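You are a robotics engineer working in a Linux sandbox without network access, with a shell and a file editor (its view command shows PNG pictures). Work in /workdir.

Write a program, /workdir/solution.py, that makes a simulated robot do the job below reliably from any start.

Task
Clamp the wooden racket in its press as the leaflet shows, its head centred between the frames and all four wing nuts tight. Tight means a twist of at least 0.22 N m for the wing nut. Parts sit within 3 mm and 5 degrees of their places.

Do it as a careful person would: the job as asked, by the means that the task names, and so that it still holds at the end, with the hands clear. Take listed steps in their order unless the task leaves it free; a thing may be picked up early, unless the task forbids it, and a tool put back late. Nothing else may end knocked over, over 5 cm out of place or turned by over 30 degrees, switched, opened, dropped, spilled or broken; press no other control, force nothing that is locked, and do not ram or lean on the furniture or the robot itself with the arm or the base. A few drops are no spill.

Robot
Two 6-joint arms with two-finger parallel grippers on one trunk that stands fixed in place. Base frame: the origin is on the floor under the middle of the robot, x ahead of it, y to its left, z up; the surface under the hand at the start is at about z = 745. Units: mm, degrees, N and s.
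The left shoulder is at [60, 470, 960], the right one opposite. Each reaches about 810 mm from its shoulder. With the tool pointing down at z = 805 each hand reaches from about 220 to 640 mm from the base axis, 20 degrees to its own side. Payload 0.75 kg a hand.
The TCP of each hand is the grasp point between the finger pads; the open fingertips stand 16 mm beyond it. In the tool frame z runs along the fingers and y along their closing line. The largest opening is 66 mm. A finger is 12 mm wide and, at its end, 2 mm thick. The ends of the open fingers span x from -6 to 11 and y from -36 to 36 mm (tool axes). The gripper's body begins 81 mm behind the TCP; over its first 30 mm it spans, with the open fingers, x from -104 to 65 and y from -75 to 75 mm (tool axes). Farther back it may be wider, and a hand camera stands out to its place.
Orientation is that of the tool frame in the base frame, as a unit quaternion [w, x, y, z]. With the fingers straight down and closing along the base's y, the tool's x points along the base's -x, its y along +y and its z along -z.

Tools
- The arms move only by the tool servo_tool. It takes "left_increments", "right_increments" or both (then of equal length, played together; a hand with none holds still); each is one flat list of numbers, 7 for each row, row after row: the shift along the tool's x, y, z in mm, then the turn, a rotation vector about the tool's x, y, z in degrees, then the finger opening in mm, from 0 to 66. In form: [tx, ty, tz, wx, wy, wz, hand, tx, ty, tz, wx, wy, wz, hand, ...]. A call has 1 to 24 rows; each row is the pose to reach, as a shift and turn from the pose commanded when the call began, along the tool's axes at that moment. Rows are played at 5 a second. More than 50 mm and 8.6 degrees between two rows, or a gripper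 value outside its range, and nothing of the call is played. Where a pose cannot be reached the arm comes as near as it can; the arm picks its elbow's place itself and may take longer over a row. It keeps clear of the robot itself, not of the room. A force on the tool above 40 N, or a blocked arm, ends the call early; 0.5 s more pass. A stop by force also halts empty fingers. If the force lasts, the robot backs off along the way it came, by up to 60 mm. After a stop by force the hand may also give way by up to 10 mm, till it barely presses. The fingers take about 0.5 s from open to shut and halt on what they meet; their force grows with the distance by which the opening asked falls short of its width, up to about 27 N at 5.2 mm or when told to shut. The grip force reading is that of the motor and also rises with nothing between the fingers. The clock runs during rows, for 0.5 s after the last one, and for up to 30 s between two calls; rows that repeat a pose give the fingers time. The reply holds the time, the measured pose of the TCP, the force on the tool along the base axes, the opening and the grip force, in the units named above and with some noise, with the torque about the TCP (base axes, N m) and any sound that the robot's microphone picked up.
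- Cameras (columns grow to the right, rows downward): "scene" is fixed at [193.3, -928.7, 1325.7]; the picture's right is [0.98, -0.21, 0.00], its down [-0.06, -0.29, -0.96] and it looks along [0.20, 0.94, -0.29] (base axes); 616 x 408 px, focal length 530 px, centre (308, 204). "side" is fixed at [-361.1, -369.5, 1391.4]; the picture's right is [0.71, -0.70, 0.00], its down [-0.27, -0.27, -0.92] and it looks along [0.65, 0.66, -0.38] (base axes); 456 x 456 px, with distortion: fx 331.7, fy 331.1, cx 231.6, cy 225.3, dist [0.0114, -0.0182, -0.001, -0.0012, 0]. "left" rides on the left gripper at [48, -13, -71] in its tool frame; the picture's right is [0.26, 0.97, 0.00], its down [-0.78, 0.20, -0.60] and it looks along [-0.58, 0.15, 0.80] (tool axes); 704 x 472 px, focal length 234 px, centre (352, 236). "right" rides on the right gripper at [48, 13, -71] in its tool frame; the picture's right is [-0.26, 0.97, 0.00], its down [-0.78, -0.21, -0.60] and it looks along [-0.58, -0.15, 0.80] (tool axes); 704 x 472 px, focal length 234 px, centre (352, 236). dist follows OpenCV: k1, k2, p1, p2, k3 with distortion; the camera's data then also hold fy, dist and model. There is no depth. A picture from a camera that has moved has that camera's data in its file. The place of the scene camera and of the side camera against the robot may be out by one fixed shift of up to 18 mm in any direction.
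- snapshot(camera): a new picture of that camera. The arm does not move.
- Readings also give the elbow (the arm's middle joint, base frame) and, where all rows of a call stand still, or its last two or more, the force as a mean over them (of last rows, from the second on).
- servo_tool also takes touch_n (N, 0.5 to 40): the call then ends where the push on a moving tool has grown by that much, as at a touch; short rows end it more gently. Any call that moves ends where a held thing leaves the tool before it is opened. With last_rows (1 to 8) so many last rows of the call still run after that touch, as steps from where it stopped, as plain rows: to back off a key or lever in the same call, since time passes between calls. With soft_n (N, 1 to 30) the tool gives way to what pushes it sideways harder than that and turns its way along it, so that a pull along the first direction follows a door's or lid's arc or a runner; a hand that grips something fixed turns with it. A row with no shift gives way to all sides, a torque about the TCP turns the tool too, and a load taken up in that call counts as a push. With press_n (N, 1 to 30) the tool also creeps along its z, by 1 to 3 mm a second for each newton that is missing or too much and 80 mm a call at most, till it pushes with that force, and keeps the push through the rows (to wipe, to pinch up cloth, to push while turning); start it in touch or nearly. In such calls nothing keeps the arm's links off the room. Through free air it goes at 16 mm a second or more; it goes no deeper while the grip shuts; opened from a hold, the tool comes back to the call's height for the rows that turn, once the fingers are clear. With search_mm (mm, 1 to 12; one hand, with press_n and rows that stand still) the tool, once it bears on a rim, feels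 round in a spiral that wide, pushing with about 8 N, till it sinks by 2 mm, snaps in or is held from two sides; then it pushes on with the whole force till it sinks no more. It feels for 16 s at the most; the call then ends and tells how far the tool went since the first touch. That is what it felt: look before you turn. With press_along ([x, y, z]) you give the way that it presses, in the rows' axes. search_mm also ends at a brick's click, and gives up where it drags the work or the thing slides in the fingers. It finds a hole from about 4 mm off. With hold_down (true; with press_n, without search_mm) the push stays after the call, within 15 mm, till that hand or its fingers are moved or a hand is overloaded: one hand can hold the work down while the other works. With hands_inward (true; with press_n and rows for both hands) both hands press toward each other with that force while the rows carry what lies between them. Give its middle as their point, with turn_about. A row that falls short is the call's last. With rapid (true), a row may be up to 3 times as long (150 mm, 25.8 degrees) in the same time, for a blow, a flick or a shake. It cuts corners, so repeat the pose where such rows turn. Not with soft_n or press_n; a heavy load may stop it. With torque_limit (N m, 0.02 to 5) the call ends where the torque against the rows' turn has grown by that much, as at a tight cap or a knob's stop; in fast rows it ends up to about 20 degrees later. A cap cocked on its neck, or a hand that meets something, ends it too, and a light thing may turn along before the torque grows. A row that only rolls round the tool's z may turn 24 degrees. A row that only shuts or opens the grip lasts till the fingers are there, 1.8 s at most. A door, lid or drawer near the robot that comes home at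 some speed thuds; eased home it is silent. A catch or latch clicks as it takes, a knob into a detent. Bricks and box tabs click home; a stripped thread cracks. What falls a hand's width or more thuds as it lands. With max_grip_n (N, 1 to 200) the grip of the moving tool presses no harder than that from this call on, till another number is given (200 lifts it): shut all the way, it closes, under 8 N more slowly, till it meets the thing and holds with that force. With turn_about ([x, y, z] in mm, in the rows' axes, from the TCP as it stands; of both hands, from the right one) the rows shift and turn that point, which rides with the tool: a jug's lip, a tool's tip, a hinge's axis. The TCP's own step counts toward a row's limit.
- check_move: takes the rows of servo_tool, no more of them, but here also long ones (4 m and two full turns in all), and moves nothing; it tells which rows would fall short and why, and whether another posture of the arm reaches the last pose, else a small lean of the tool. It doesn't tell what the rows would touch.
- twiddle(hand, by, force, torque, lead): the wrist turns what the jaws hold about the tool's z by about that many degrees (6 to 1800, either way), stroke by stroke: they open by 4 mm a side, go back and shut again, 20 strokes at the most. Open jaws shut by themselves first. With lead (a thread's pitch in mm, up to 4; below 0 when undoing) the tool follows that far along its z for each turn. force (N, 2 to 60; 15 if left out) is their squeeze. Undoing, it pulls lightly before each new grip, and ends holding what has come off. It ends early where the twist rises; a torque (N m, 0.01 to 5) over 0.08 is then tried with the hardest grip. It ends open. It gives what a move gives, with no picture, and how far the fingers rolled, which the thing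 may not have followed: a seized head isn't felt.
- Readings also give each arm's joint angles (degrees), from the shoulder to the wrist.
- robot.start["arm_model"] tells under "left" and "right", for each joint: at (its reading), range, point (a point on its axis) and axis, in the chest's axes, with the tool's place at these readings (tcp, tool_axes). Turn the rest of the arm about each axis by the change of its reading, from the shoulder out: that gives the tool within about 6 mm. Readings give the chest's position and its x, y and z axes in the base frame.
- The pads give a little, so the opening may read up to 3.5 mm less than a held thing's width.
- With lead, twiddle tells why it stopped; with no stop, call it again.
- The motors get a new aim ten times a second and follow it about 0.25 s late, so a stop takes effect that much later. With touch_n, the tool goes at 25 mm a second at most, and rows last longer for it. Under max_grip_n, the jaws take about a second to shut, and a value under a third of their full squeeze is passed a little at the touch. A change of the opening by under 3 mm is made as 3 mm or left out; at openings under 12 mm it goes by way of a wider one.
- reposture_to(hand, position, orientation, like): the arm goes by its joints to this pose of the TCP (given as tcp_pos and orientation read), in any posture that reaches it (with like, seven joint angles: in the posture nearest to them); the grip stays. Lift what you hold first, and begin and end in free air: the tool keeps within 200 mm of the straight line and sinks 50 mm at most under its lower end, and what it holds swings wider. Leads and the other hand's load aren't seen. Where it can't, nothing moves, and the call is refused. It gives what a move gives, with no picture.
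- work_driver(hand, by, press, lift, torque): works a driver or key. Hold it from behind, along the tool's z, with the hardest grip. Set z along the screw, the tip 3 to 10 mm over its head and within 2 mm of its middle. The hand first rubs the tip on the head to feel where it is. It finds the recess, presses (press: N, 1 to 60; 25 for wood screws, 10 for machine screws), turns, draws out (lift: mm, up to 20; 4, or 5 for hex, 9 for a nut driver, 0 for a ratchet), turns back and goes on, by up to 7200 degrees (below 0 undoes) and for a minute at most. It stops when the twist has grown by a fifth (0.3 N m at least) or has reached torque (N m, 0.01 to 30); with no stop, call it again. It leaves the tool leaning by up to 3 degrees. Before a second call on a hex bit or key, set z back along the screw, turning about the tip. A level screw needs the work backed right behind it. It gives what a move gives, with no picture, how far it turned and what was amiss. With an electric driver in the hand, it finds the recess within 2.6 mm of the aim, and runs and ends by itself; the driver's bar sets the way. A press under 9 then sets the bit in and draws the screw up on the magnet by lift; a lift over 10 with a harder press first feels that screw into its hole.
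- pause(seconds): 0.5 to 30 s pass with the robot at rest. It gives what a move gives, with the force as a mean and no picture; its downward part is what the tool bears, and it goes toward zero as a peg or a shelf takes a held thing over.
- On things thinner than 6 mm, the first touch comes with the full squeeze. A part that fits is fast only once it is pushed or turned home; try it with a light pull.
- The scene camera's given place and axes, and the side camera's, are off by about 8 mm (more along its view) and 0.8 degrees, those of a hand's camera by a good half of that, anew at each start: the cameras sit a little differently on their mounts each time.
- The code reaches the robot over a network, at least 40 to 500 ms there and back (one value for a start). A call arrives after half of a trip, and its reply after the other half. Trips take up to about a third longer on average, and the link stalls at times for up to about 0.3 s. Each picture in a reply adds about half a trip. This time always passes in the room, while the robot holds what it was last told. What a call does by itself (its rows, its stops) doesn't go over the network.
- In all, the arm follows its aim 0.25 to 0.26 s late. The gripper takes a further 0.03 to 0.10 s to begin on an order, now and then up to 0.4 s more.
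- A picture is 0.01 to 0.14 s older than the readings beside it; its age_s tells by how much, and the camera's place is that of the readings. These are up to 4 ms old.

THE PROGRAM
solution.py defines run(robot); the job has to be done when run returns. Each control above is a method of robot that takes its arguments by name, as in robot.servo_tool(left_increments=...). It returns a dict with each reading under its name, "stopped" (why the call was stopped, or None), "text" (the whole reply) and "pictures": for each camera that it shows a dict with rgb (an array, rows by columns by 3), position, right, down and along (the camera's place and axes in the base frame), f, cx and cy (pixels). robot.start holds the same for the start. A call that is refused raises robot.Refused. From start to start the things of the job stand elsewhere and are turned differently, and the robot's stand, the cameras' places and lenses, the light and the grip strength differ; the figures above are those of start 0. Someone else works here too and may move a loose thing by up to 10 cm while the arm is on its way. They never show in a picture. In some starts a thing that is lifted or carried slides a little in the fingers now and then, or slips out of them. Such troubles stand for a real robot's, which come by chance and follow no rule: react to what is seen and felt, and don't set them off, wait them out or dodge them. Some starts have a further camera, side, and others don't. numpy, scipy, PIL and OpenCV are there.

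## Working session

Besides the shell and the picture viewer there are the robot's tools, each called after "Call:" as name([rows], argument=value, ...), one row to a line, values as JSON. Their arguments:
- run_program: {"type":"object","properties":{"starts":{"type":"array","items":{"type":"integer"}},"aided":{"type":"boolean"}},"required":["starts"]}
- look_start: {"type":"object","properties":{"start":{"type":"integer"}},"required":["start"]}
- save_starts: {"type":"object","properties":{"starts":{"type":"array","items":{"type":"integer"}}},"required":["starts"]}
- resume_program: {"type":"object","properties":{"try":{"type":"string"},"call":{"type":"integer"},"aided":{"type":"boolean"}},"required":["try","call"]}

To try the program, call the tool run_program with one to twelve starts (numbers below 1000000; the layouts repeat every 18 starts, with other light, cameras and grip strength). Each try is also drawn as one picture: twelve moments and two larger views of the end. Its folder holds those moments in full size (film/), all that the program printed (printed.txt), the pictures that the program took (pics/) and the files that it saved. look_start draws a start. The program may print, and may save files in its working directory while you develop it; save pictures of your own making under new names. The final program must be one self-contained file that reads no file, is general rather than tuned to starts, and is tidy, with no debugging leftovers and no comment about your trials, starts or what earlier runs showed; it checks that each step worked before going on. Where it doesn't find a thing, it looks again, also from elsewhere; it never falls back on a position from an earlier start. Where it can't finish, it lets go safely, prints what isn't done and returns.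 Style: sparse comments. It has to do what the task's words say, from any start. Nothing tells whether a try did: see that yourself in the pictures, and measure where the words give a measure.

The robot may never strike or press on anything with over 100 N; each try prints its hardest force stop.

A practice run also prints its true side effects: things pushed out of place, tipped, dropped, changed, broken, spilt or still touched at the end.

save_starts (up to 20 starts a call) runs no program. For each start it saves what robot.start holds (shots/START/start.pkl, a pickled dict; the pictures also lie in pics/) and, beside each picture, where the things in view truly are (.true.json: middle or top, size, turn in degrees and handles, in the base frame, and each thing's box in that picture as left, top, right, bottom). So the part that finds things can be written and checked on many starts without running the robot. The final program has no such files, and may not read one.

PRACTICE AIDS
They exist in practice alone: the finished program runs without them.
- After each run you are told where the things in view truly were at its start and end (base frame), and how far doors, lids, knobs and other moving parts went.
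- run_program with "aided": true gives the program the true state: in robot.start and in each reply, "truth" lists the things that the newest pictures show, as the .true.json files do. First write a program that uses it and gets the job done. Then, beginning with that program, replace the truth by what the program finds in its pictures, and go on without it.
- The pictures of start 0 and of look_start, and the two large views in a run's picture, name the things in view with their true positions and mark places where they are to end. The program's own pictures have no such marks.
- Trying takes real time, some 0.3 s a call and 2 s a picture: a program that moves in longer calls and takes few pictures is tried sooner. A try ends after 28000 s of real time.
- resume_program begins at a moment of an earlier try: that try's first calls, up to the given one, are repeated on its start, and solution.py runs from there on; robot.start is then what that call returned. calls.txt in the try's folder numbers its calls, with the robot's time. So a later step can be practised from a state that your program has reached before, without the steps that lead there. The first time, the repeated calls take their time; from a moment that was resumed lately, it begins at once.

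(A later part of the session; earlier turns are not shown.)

Call:
run_program(starts=[19,21,24,25,26,28,29,32,33,46,37,39])

```text
start 19: the program ran to its end; ended at 2636 s after 1397 calls; force stops 0; side effects: none; picture: runs/038_start19/film.png
truly, at the start (base frame, mm): studded press frame middle [535.0, 168.0, 768.0], turned -89.0 degrees; wooden racket middle [382.0, 280.0, 756.0], turned -89.0 degrees; top press frame middle [699.0, 502.0, 759.0], turned -101.0 degrees; black spacer middle [319.0, -149.0, 759.0], turned -166.0 degrees; steel washer middle [376.0, -111.0, 763.0], turned 90.0 degrees; black spacer middle [500.0, -238.0, 750.0], turned 159.0 degrees; steel washer middle [376.0, -167.0, 763.0], turned 90.0 degrees; black spacer middle [316.0, -223.0, 759.0], turned 90.0 degrees; steel washer middle [376.0, -223.0, 763.0], turned 90.0 degrees; black spacer middle [333.0, -286.0, 759.0], turned 111.0 degrees; steel washer middle [376.0, -279.0, 763.0], turned 90.0 degrees; wing nut middle [434.0, -111.0, 764.0], turned -180.0 degrees; wing nut middle [434.0, -167.0, 764.0], turned -180.0 degrees; wing nut middle [442.0, -214.0, 761.0], turned 171.0 degrees; wing nut middle [434.0, -279.0, 764.0], turned -180.0 degrees; fittings board middle [376.0, -195.0, 753.0], turned -90.0 degrees
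truly, at the end (base frame, mm): studded press frame middle [534.0, 172.0, 768.0], turned -93.0 degrees; wooden racket middle [528.0, -33.0, 760.0], turned -92.0 degrees; top press frame middle [534.0, 173.0, 780.0], turned -93.0 degrees; steel washer middle [636.0, 285.0, 777.0], turned 160.0 degrees; steel washer middle [442.0, 294.0, 777.0], turned 93.0 degrees; steel washer middle [605.0, 51.0, 777.0], turned 105.0 degrees; steel washer middle [451.0, 58.0, 777.0], turned 64.0 degrees; wing nut middle [637.0, 285.0, 788.0], turned -73.0 degrees; wing nut middle [441.0, 294.0, 788.0], turned -6.0 degrees; wing nut middle [451.0, 57.0, 789.0], turned -122.0 degrees; wing nut middle [605.0, 50.0, 789.0], turned 18.0 degrees; fittings board middle [372.0, -197.0, 753.0], turned -90.0 degrees; red scrap tray middle [541.0, -525.0, 759.0], turned -90.0 degrees; white butt cap middle [521.0, -639.0, 760.0], turned -90.0 degrees

start 21: the program ran to its end; ended at 2907 s after 1545 calls; force stops 0; side effects: none; picture: runs/038_start21/film.png
truly, at the start (base frame, mm): studded press frame middle [470.0, 164.0, 768.0], turned -91.0 degrees; wooden racket middle [322.0, 283.0, 756.0], turned -91.0 degrees; top press frame middle [601.0, 472.0, 759.0], turned -99.0 degrees; black spacer middle [285.0, -167.0, 759.0], turned -18.0 degrees; steel washer middle [331.0, -127.0, 763.0], turned 93.0 degrees; black spacer middle [426.0, -128.0, 759.0], turned 64.0 degrees; steel washer middle [334.0, -183.0, 763.0], turned 93.0 degrees; black spacer middle [281.0, -268.0, 759.0], turned 124.0 degrees; steel washer middle [337.0, -239.0, 763.0], turned 93.0 degrees; black spacer middle [477.0, -181.0, 750.0], turned 49.0 degrees; steel washer middle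 [340.0, -295.0, 763.0], turned 93.0 degrees; wing nut middle [389.0, -124.0, 764.0], turned -177.0 degrees; wing nut middle [392.0, -180.0, 764.0], turned -177.0 degrees; wing nut middle [395.0, -236.0, 764.0], turned -177.0 degrees; wing nut middle [398.0, -292.0, 764.0], turned -177.0 degrees; fittings board middle [336.0, -211.0, 753.0], turned -87.0 degrees
truly, at the end (base frame, mm): studded press frame middle [476.0, 167.0, 768.0], turned -93.0 degrees; wooden racket middle [466.0, -39.0, 760.0], turned -93.0 degrees; top press frame middle [475.0, 168.0, 780.0], turned -93.0 degrees; black spacer middle [580.0, 280.0, 760.0], turned 5.0 degrees; steel washer middle [579.0, 280.0, 777.0], turned 162.0 degrees; black spacer middle [384.0, 289.0, 760.0], turned 117.0 degrees; steel washer middle [384.0, 290.0, 777.0], turned 99.0 degrees; black spacer middle [392.0, 53.0, 760.0], turned 138.0 degrees; steel washer middle [546.0, 45.0, 777.0], turned 121.0 degrees; black spacer middle [547.0, 46.0, 760.0], turned 90.0 degrees; steel washer middle [392.0, 53.0, 777.0], turned 42.0 degrees; wing nut middle [580.0, 280.0, 788.0], turned -74.0 degrees; wing nut middle [384.0, 290.0, 788.0], turned -6.0 degrees; wing nut middle [547.0, 45.0, 789.0], turned -2.0 degrees; wing nut middle [393.0, 53.0, 789.0], turned 53.0 degrees; fittings board middle [336.0, -214.0, 753.0], turned -88.0 degrees

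start 24: the program ran to its end; ended at 2335 s after 1159 calls; force stops 0; side effects: none; picture: runs/038_start24/film.png
truly, at the start (base frame, mm): studded press frame middle [431.0, 370.0, 768.0], turned -90.0 degrees; wooden racket middle [281.0, 486.0, 756.0], turned -90.0 degrees; top press frame middle [571.0, 723.0, 759.0], turned -76.0 degrees; black spacer middle [420.0, -32.0, 750.0], turned -38.0 degrees; steel washer middle [276.0, 89.0, 763.0], turned 90.0 degrees; black spacer middle [408.0, 91.0, 750.0], turned -43.0 degrees; steel washer middle [276.0, 33.0, 763.0], turned 90.0 degrees; steel washer middle [276.0, -23.0, 763.0], turned 90.0 degrees; black spacer middle [421.0, -73.0, 750.0], turned 7.0 degrees; steel washer middle [276.0, -79.0, 763.0], turned 90.0 degrees; wing nut middle [334.0, 89.0, 764.0], turned -180.0 degrees; wing nut middle [334.0, 33.0, 764.0], turned -180.0 degrees; wing nut middle [346.0, -17.0, 761.0], turned -179.0 degrees; wing nut middle [352.0, -76.0, 761.0], turned 95.0 degrees; fittings board middle [276.0, 5.0, 753.0], turned -90.0 degrees; red scrap tray middle [441.0, -325.0, 759.0], turned -90.0 degrees
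truly, at the end (base frame, mm): studded press frame middle [426.0, 373.0, 768.0], turned -93.0 degrees; wooden racket middle [415.0, 169.0, 760.0], turned -93.0 degrees; top press frame middle [425.0, 374.0, 780.0], turned -94.0 degrees; black spacer middle [497.0, 251.0, 760.0], turned -11.0 degrees; steel washer middle [530.0, 486.0, 777.0], turned 172.0 degrees; black spacer middle [530.0, 485.0, 760.0], turned -1.0 degrees; steel washer middle [335.0, 496.0, 777.0], turned 176.0 degrees; steel washer middle [495.0, 251.0, 777.0], turned 147.0 degrees; black spacer middle [343.0, 260.0, 760.0], turned -21.0 degrees; steel washer middle [342.0, 260.0, 777.0], turned -174.0 degrees; wing nut middle [531.0, 485.0, 788.0], turned 113.0 degrees; wing nut middle [335.0, 496.0, 788.0], turned 167.0 degrees; wing nut middle [496.0, 251.0, 789.0], turned 8.0 degrees; wing nut middle [343.0, 260.0, 789.0], turned -118.0 degrees; white butt cap middle [421.0, -439.0, 760.0], turned -90.0 degrees; red scrap tray middle [441.0, -325.0, 759.0], turned -90.0 degrees

start 25: the program ran to its end; ended at 2466 s after 1372 calls; force stops 0; side effects: none; picture: runs/038_start25/film.png
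truly, at the start (base frame, mm): studded press frame middle [510.0, 311.0, 768.0], turned -90.0 degrees; wooden racket middle [360.0, 426.0, 756.0], turned -90.0 degrees; top press frame middle [714.0, 633.0, 759.0], turned -92.0 degrees; black spacer middle [317.0, -4.0, 759.0], turned -20.0 degrees; steel washer middle [374.0, 23.0, 763.0], turned 94.0 degrees; black spacer middle [534.0, -55.0, 750.0], turned -81.0 degrees; steel washer middle [378.0, -33.0, 763.0], turned 94.0 degrees; black spacer middle [345.0, -114.0, 759.0], turned 107.0 degrees; steel washer middle [382.0, -89.0, 763.0], turned 94.0 degrees; black spacer middle [325.0, -54.0, 759.0], turned -146.0 degrees; steel washer middle [386.0, -144.0, 763.0], turned 94.0 degrees; wing nut middle [416.0, 13.0, 761.0], turned 151.0 degrees; wing nut middle [436.0, -28.0, 764.0], turned -176.0 degrees; wing nut middle [440.0, -84.0, 764.0], turned -176.0 degrees; wing nut middle [444.0, -140.0, 764.0], turned -176.0 degrees; fittings board middle [380.0, -61.0, 753.0], turned -86.0 degrees
truly, at the end (base frame, mm): studded press frame middle [509.0, 319.0, 768.0], turned -91.0 degrees; wooden racket middle [508.0, 113.0, 760.0], turned -90.0 degrees; top press frame middle [508.0, 320.0, 780.0], turned -91.0 degrees; steel washer middle [608.0, 435.0, 777.0], turned -174.0 degrees; steel washer middle [413.0, 439.0, 777.0], turned -173.0 degrees; steel washer middle [583.0, 199.0, 777.0], turned -86.0 degrees; steel washer middle [429.0, 203.0, 777.0], turned -26.0 degrees; wing nut middle [583.0, 199.0, 789.0], turned -174.0 degrees; wing nut middle [609.0, 435.0, 788.0], turned -66.0 degrees; wing nut middle [413.0, 438.0, 788.0], turned 6.0 degrees; wing nut middle [429.0, 202.0, 789.0], turned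 71.0 degrees; white butt cap middle [521.0, -489.0, 760.0], turned -90.0 degrees; red scrap tray middle [541.0, -375.0, 759.0], turned -90.0 degrees; fittings board middle [383.0, -67.0, 753.0], turned -86.0 degrees

start 26: the program ran to its end; ended at 2360 s after 1148 calls; force stops 0; side effects: none; picture: runs/038_start26/film.png
truly, at the start (base frame, mm): studded press frame middle [470.0, 359.0, 768.0], turned -89.0 degrees; wooden racket middle [317.0, 471.0, 756.0], turned -89.0 degrees; top press frame middle [591.0, 729.0, 759.0], turned -82.0 degrees; black spacer middle [432.0, 58.0, 750.0], turned -114.0 degrees; steel washer middle [326.0, 89.0, 763.0], turned 90.0 degrees; black spacer middle [476.0, 56.0, 750.0], turned 48.0 degrees; steel washer middle [326.0, 33.0, 763.0], turned 90.0 degrees; black spacer middle [400.0, -91.0, 759.0], turned -6.0 degrees; steel washer middle [326.0, -23.0, 763.0], turned 90.0 degrees; black spacer middle [469.0, -19.0, 750.0], turned 102.0 degrees; steel washer middle [326.0, -79.0, 763.0], turned 90.0 degrees; wing nut middle [384.0, 89.0, 764.0], turned -180.0 degrees; wing nut middle [384.0, 33.0, 764.0], turned -180.0 degrees; wing nut middle [384.0, -23.0, 764.0], turned 180.0 degrees; wing nut middle [396.0, -58.0, 761.0], turned 10.0 degrees; fittings board middle [326.0, 5.0, 753.0], turned -90.0 degrees
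truly, at the end (base frame, mm): studded press frame middle [478.0, 361.0, 768.0], turned -96.0 degrees; wooden racket middle [455.0, 157.0, 760.0], turned -96.0 degrees; top press frame middle [477.0, 362.0, 780.0], turned -96.0 degrees; black spacer middle [587.0, 468.0, 760.0], turned -121.0 degrees; steel washer middle [587.0, 469.0, 777.0], turned 174.0 degrees; black spacer middle [392.0, 488.0, 760.0], turned 88.0 degrees; steel washer middle [392.0, 489.0, 777.0], turned 157.0 degrees; black spacer middle [390.0, 252.0, 760.0], turned -18.0 degrees; steel washer middle [543.0, 237.0, 777.0], turned 144.0 degrees; black spacer middle [543.0, 236.0, 760.0], turned 114.0 degrees; steel washer middle [390.0, 252.0, 777.0], turned 139.0 degrees; wing nut middle [587.0, 469.0, 788.0], turned 106.0 degrees; wing nut middle [392.0, 488.0, 788.0], turned 2.0 degrees; wing nut middle [543.0, 236.0, 789.0], turned 5.0 degrees; wing nut middle [390.0, 251.0, 789.0], turned 59.0 degrees; white butt cap middle [471.0, -439.0, 760.0], turned -90.0 degrees

start 28: the program ran to its end; ended at 2721 s after 1470 calls; force stops 0; side effects: none; picture: runs/038_start28/film.png
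truly, at the start (base frame, mm): studded press frame middle [531.0, 152.0, 768.0], turned -90.0 degrees; wooden racket middle [382.0, 268.0, 756.0], turned -90.0 degrees; top press frame middle [663.0, 497.0, 759.0], turned -78.0 degrees; black spacer middle [517.0, -195.0, 750.0], turned -41.0 degrees; steel washer middle [376.0, -111.0, 763.0], turned 90.0 degrees; black spacer middle [316.0, -167.0, 759.0], turned 90.0 degrees; steel washer middle [376.0, -167.0, 763.0], turned 90.0 degrees; black spacer middle [496.0, -110.0, 750.0], turned 109.0 degrees; steel washer middle [376.0, -223.0, 763.0], turned 90.0 degrees; black spacer middle [316.0, -279.0, 759.0], turned 90.0 degrees; steel washer middle [376.0, -279.0, 763.0], turned 90.0 degrees; wing nut middle [434.0, -111.0, 764.0], turned 180.0 degrees; wing nut middle [451.0, -185.0, 761.0], turned 116.0 degrees; wing nut middle [434.0, -223.0, 764.0], turned 180.0 degrees; wing nut middle [434.0, -279.0, 764.0], turned 180.0 degrees; fittings board middle [376.0, -195.0, 753.0], turned -90.0 degrees
truly, at the end (base frame, mm): studded press frame middle [529.0, 162.0, 768.0], turned -91.0 degrees; wooden racket middle [524.0, -44.0, 760.0], turned -91.0 degrees; top press frame middle [528.0, 163.0, 780.0], turned -91.0 degrees; black spacer middle [449.0, 45.0, 760.0], turned 0.0 degrees; steel washer middle [629.0, 278.0, 777.0], turned 179.0 degrees; black spacer middle [629.0, 277.0, 760.0], turned 146.0 degrees; steel washer middle [434.0, 283.0, 777.0], turned 76.0 degrees; black spacer middle [434.0, 281.0, 760.0], turned 170.0 degrees; steel washer middle [603.0, 43.0, 777.0], turned 143.0 degrees; black spacer middle [604.0, 42.0, 760.0], turned 156.0 degrees; steel washer middle [449.0, 46.0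, 777.0], turned 88.0 degrees; wing nut middle [629.0, 278.0, 788.0], turned -74.0 degrees; wing nut middle [449.0, 46.0, 789.0], turned -116.0 degrees; wing nut middle [433.0, 282.0, 788.0], turned 0.0 degrees; wing nut middle [603.0, 42.0, 789.0], turned 18.0 degrees; fittings board middle [373.0, -193.0, 753.0], turned -90.0 degrees

start 29: the program ran to its end; ended at 2191 s after 1146 calls; force stops 0; side effects: none; picture: runs/038_start29/film.png
truly, at the start (base frame, mm): studded press frame middle [469.0, 317.0, 768.0], turned -89.0 degrees; wooden racket middle [317.0, 429.0, 756.0], turned -89.0 degrees; top press frame middle [593.0, 636.0, 759.0], turned -89.0 degrees; black spacer middle [275.0, -52.0, 759.0], turned -113.0 degrees; steel washer middle [330.0, 40.0, 763.0], turned 89.0 degrees; black spacer middle [464.0, -130.0, 750.0], turned 59.0 degrees; steel washer middle [329.0, -16.0, 763.0], turned 89.0 degrees; black spacer middle [468.0, -15.0, 750.0], turned 162.0 degrees; steel washer middle [328.0, -72.0, 763.0], turned 89.0 degrees; black spacer middle [287.0, -141.0, 759.0], turned -23.0 degrees; steel washer middle [328.0, -128.0, 763.0], turned 89.0 degrees; wing nut middle [388.0, 39.0, 764.0], turned 179.0 degrees; wing nut middle [387.0, -17.0, 764.0], turned 179.0 degrees; wing nut middle [369.0, -59.0, 761.0], turned 65.0 degrees; wing nut middle [386.0, -129.0, 764.0], turned 179.0 degrees; fittings board middle [329.0, -44.0, 753.0], turned -91.0 degrees
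truly, at the end (base frame, mm): studded press frame middle [472.0, 324.0, 768.0], turned -94.0 degrees; wooden racket middle [460.0, 120.0, 760.0], turned -93.0 degrees; top press frame middle [472.0, 326.0, 780.0], turned -94.0 degrees; black spacer middle [577.0, 436.0, 760.0], turned -49.0 degrees; steel washer middle [577.0, 436.0, 777.0], turned 176.0 degrees; black spacer middle [388.0, 211.0, 760.0], turned 96.0 degrees; steel washer middle [381.0, 449.0, 777.0], turned 171.0 degrees; black spacer middle [382.0, 449.0, 760.0], turned 149.0 degrees; steel washer middle [541.0, 202.0, 777.0], turned 144.0 degrees; black spacer middle [542.0, 202.0, 760.0], turned 16.0 degrees; steel washer middle [387.0, 212.0, 777.0], turned 98.0 degrees; wing nut middle [577.0, 436.0, 788.0], turned 97.0 degrees; wing nut middle [382.0, 449.0, 788.0], turned 0.0 degrees; wing nut middle [388.0, 212.0, 789.0], turned 57.0 degrees; wing nut middle [541.0, 202.0, 789.0], turned -7.0 degrees; white butt cap middle [471.0, -489.0, 760.0], turned -90.0 degrees

start 32: the program ran to its end; ended at 2506 s after 1377 calls; force stops 0; side effects: none; picture: runs/038_start32/film.png
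truly, at the start (base frame, mm): studded press frame middle [462.0, 210.0, 768.0], turned -90.0 degrees; wooden racket middle [312.0, 326.0, 756.0], turned -90.0 degrees; top press frame middle [571.0, 535.0, 759.0], turned -90.0 degrees; black spacer middle [435.0, -82.0, 750.0], turned -33.0 degrees; steel washer middle [326.0, -61.0, 763.0], turned 90.0 degrees; black spacer middle [485.0, -103.0, 750.0], turned 58.0 degrees; steel washer middle [326.0, -117.0, 763.0], turned 90.0 degrees; black spacer middle [285.0, -152.0, 759.0], turned -131.0 degrees; steel washer middle [326.0, -173.0, 763.0], turned 90.0 degrees; black spacer middle [484.0, -63.0, 750.0], turned -42.0 degrees; steel washer middle [326.0, -229.0, 763.0], turned 90.0 degrees; wing nut middle [384.0, -61.0, 764.0], turned -180.0 degrees; wing nut middle [384.0, -117.0, 764.0], turned -180.0 degrees; wing nut middle [384.0, -173.0, 764.0], turned -180.0 degrees; wing nut middle [384.0, -229.0, 764.0], turned -180.0 degrees; fittings board middle [326.0, -145.0, 753.0], turned -90.0 degrees
truly, at the end (base frame, mm): studded press frame middle [454.0, 210.0, 768.0], turned -91.0 degrees; wooden racket middle [447.0, 5.0, 760.0], turned -91.0 degrees; top press frame middle [454.0, 210.0, 780.0], turned -91.0 degrees; black spacer middle [359.0, 330.0, 760.0], turned 79.0 degrees; steel washer middle [554.0, 327.0, 777.0], turned 169.0 degrees; black spacer middle [375.0, 93.0, 760.0], turned 99.0 degrees; steel washer middle [358.0, 330.0, 777.0], turned 119.0 degrees; black spacer middle [555.0, 325.0, 760.0], turned -87.0 degrees; steel washer middle [528.0, 91.0, 777.0], turned -49.0 degrees; black spacer middle [529.0, 90.0, 760.0], turned 55.0 degrees; steel washer middle [374.0, 94.0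, 777.0], turned 76.0 degrees; wing nut middle [555.0, 326.0, 788.0], turned -81.0 degrees; wing nut middle [359.0, 330.0, 788.0], turned -17.0 degrees; wing nut middle [529.0, 91.0, 789.0], turned 11.0 degrees; wing nut middle [375.0, 94.0, 789.0], turned 54.0 degrees; red scrap tray middle [491.0, -475.0, 759.0], turned -90.0 degrees

start 33: the program ran to its end; ended at 2252 s after 1200 calls; force stops 0; side effects: none; picture: runs/038_start33/film.png
truly, at the start (base frame, mm): studded press frame middle [519.0, 257.0, 768.0], turned -90.0 degrees; wooden racket middle [369.0, 372.0, 756.0], turned -90.0 degrees; top press frame middle [694.0, 570.0, 759.0], turned -89.0 degrees; black spacer middle [489.0, -7.0, 750.0], turned -171.0 degrees; steel washer middle [376.0, -11.0, 763.0], turned 90.0 degrees; black spacer middle [483.0, -151.0, 750.0], turned 178.0 degrees; steel washer middle [376.0, -67.0, 763.0], turned 90.0 degrees; black spacer middle [332.0, -95.0, 759.0], turned -172.0 degrees; steel washer middle [376.0, -123.0, 763.0], turned 90.0 degrees; black spacer middle [316.0, -149.0, 759.0], turned 15.0 degrees; steel washer middle [376.0, -179.0, 763.0], turned 90.0 degrees; wing nut middle [434.0, -11.0, 764.0], turned -180.0 degrees; wing nut middle [434.0, -67.0, 764.0], turned -180.0 degrees; wing nut middle [434.0, -123.0, 764.0], turned -180.0 degrees; wing nut middle [434.0, -179.0, 764.0], turned -180.0 degrees; fittings board middle [376.0, -95.0, 753.0], turned -90.0 degrees
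truly, at the end (base frame, mm): studded press frame middle [523.0, 263.0, 768.0], turned -90.0 degrees; wooden racket middle [520.0, 59.0, 760.0], turned -90.0 degrees; top press frame middle [523.0, 264.0, 780.0], turned -91.0 degrees; black spacer middle [426.0, 382.0, 760.0], turned 142.0 degrees; steel washer middle [621.0, 381.0, 777.0], turned 175.0 degrees; black spacer middle [445.0, 145.0, 760.0], turned -106.0 degrees; steel washer middle [425.0, 382.0, 777.0], turned 149.0 degrees; black spacer middle [622.0, 379.0, 760.0], turned -123.0 degrees; steel washer middle [598.0, 145.0, 777.0], turned 133.0 degrees; black spacer middle [599.0, 144.0, 760.0], turned 56.0 degrees; steel washer middle [445.0, 146.0, 777.0], turned 124.0 degrees; wing nut middle [622.0, 380.0, 788.0], turned -70.0 degrees; wing nut middle [426.0, 382.0, 788.0], turned -10.0 degrees; wing nut middle [599.0, 144.0, 789.0], turned 20.0 degrees; wing nut middle [445.0, 146.0, 789.0], turned 66.0 degrees; red scrap tray middle [541.0, -425.0, 759.0], turned -90.0 degrees

start 46: the program ran to its end; ended at 2348 s after 1349 calls; force stops 0; side effects: none; picture: runs/038_start46/film.png
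truly, at the start (base frame, mm): studded press frame middle [531.0, 152.0, 768.0], turned -90.0 degrees; wooden racket middle [382.0, 268.0, 756.0], turned -90.0 degrees; top press frame middle [663.0, 497.0, 759.0], turned -78.0 degrees; black spacer middle [517.0, -195.0, 750.0], turned -41.0 degrees; steel washer middle [376.0, -111.0, 763.0], turned 90.0 degrees; black spacer middle [316.0, -167.0, 759.0], turned 90.0 degrees; steel washer middle [376.0, -167.0, 763.0], turned 90.0 degrees; black spacer middle [496.0, -110.0, 750.0], turned 109.0 degrees; steel washer middle [376.0, -223.0, 763.0], turned 90.0 degrees; black spacer middle [316.0, -279.0, 759.0], turned 90.0 degrees; steel washer middle [376.0, -279.0, 763.0], turned 90.0 degrees; wing nut middle [434.0, -111.0, 764.0], turned 180.0 degrees; wing nut middle [451.0, -185.0, 761.0], turned 116.0 degrees; wing nut middle [434.0, -223.0, 764.0], turned 180.0 degrees; wing nut middle [434.0, -279.0, 764.0], turned 180.0 degrees; fittings board middle [376.0, -195.0, 753.0], turned -90.0 degrees
truly, at the end (base frame, mm): studded press frame middle [537.0, 155.0, 768.0], turned -88.0 degrees; wooden racket middle [545.0, -50.0, 760.0], turned -88.0 degrees; top press frame middle [535.0, 156.0, 780.0], turned -88.0 degrees; black spacer middle [463.0, 35.0, 760.0], turned 3.0 degrees; steel washer middle [630.0, 276.0, 777.0], turned 165.0 degrees; black spacer middle [631.0, 275.0, 760.0], turned 147.0 degrees; steel washer middle [435.0, 271.0, 777.0], turned 91.0 degrees; black spacer middle [435.0, 270.0, 760.0], turned 173.0 degrees; steel washer middle [617.0, 40.0, 777.0], turned 114.0 degrees; black spacer middle [617.0, 40.0, 760.0], turned 175.0 degrees; steel washer middle [462.0, 36.0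, 777.0], turned 74.0 degrees; wing nut middle [631.0, 276.0, 788.0], turned -60.0 degrees; wing nut middle [463.0, 35.0, 789.0], turned -113.0 degrees; wing nut middle [435.0, 270.0, 788.0], turned 0.0 degrees; wing nut middle [617.0, 39.0, 789.0], turned 22.0 degrees; fittings board middle [375.0, -195.0, 753.0], turned -90.0 degrees

start 37: the program ran to its end; ended at 2745 s after 1398 calls; force stops 0; side effects: none; picture: runs/038_start37/film.png
truly, at the start (base frame, mm): studded press frame middle [535.0, 168.0, 768.0], turned -89.0 degrees; wooden racket middle [382.0, 280.0, 756.0], turned -89.0 degrees; top press frame middle [700.0, 502.0, 759.0], turned -101.0 degrees; black spacer middle [319.0, -149.0, 759.0], turned -166.0 degrees; steel washer middle [376.0, -111.0, 763.0], turned 90.0 degrees; black spacer middle [500.0, -238.0, 750.0], turned 159.0 degrees; steel washer middle [376.0, -167.0, 763.0], turned 90.0 degrees; black spacer middle [316.0, -223.0, 759.0], turned 90.0 degrees; steel washer middle [376.0, -223.0, 763.0], turned 90.0 degrees; black spacer middle [333.0, -286.0, 759.0], turned 111.0 degrees; steel washer middle [376.0, -279.0, 763.0], turned 90.0 degrees; wing nut middle [434.0, -111.0, 764.0], turned -180.0 degrees; wing nut middle [434.0, -167.0, 764.0], turned 180.0 degrees; wing nut middle [442.0, -215.0, 761.0], turned 171.0 degrees; wing nut middle [434.0, -279.0, 764.0], turned 180.0 degrees; fittings board middle [376.0, -195.0, 753.0], turned -90.0 degrees
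truly, at the end (base frame, mm): studded press frame middle [532.0, 176.0, 768.0], turned -91.0 degrees; wooden racket middle [527.0, -29.0, 760.0], turned -91.0 degrees; top press frame middle [530.0, 178.0, 780.0], turned -91.0 degrees; black spacer middle [631.0, 293.0, 760.0], turned -112.0 degrees; steel washer middle [631.0, 293.0, 777.0], turned 162.0 degrees; black spacer middle [453.0, 59.0, 760.0], turned -160.0 degrees; steel washer middle [435.0, 296.0, 777.0], turned 82.0 degrees; black spacer middle [436.0, 295.0, 760.0], turned 104.0 degrees; steel washer middle [606.0, 57.0, 777.0], turned 108.0 degrees; black spacer middle [607.0, 57.0, 760.0], turned -168.0 degrees; steel washer middle [452.0, 60.0, 777.0], turned 66.0 degrees; wing nut middle [631.0, 293.0, 788.0], turned -70.0 degrees; wing nut middle [435.0, 296.0, 788.0], turned -7.0 degrees; wing nut middle [453.0, 59.0, 789.0], turned -119.0 degrees; wing nut middle [607.0, 57.0, 789.0], turned 21.0 degrees; fittings board middle [374.0, -195.0, 753.0], turned -90.0 degrees

start 39: the program ran to its end; ended at 2898 s after 1271 calls; force stops 5, the hardest at 46 N; side effects: none; picture: runs/038_start39/film.png
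truly, at the start (base frame, mm): studded press frame middle [470.0, 164.0, 768.0], turned -91.0 degrees; wooden racket middle [322.0, 283.0, 756.0], turned -91.0 degrees; top press frame middle [601.0, 472.0, 759.0], turned -99.0 degrees; black spacer middle [285.0, -167.0, 759.0], turned -18.0 degrees; steel washer middle [331.0, -127.0, 763.0], turned 93.0 degrees; black spacer middle [426.0, -128.0, 759.0], turned 64.0 degrees; steel washer middle [334.0, -183.0, 763.0], turned 93.0 degrees; black spacer middle [281.0, -268.0, 759.0], turned 124.0 degrees; steel washer middle [337.0, -239.0, 763.0], turned 93.0 degrees; black spacer middle [477.0, -181.0, 750.0], turned 49.0 degrees; steel washer middle [340.0, -295.0, 763.0], turned 93.0 degrees; wing nut middle [389.0, -124.0, 764.0], turned -177.0 degrees; wing nut middle [392.0, -180.0, 764.0], turned -177.0 degrees; wing nut middle [395.0, -236.0, 764.0], turned -177.0 degrees; wing nut middle [398.0, -292.0, 764.0], turned -177.0 degrees; fittings board middle [336.0, -211.0, 753.0], turned -87.0 degrees
truly, at the end (base frame, mm): studded press frame middle [468.0, 284.0, 768.0], turned -93.0 degrees; wooden racket middle [459.0, 78.0, 760.0], turned -93.0 degrees; top press frame middle [468.0, 283.0, 780.0], turned -94.0 degrees; black spacer middle [385.0, 170.0, 760.0], turned -14.0 degrees; steel washer middle [573.0, 395.0, 777.0], turned 157.0 degrees; black spacer middle [573.0, 395.0, 760.0], turned 129.0 degrees; steel washer middle [377.0, 407.0, 777.0], turned 106.0 degrees; black spacer middle [538.0, 161.0, 760.0], turned 150.0 degrees; steel washer middle [538.0, 161.0, 777.0], turned 128.0 degrees; black spacer middle [377.0, 406.0, 760.0], turned 102.0 degrees; steel washer middle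 [384.0, 169.0, 777.0], turned 86.0 degrees; wing nut middle [573.0, 396.0, 790.0], turned 104.0 degrees; wing nut middle [396.0, 440.0, 751.0], turned 159.0 degrees; wing nut middle [392.0, -243.0, 764.0], turned -179.0 degrees; wing nut middle [393.0, -299.0, 764.0], turned -179.0 degrees; fittings board middle [334.0, -217.0, 753.0], turned -89.0 degrees
Gave up, as the left arm was stopped: stopped in row 4 (left hand): the force on the tool passed its limit at 40 N (the readings are from after the stop); the commanded pose is now the measured one. Not done: the wing nuts, tightening, sliding the press back, the last check.
```

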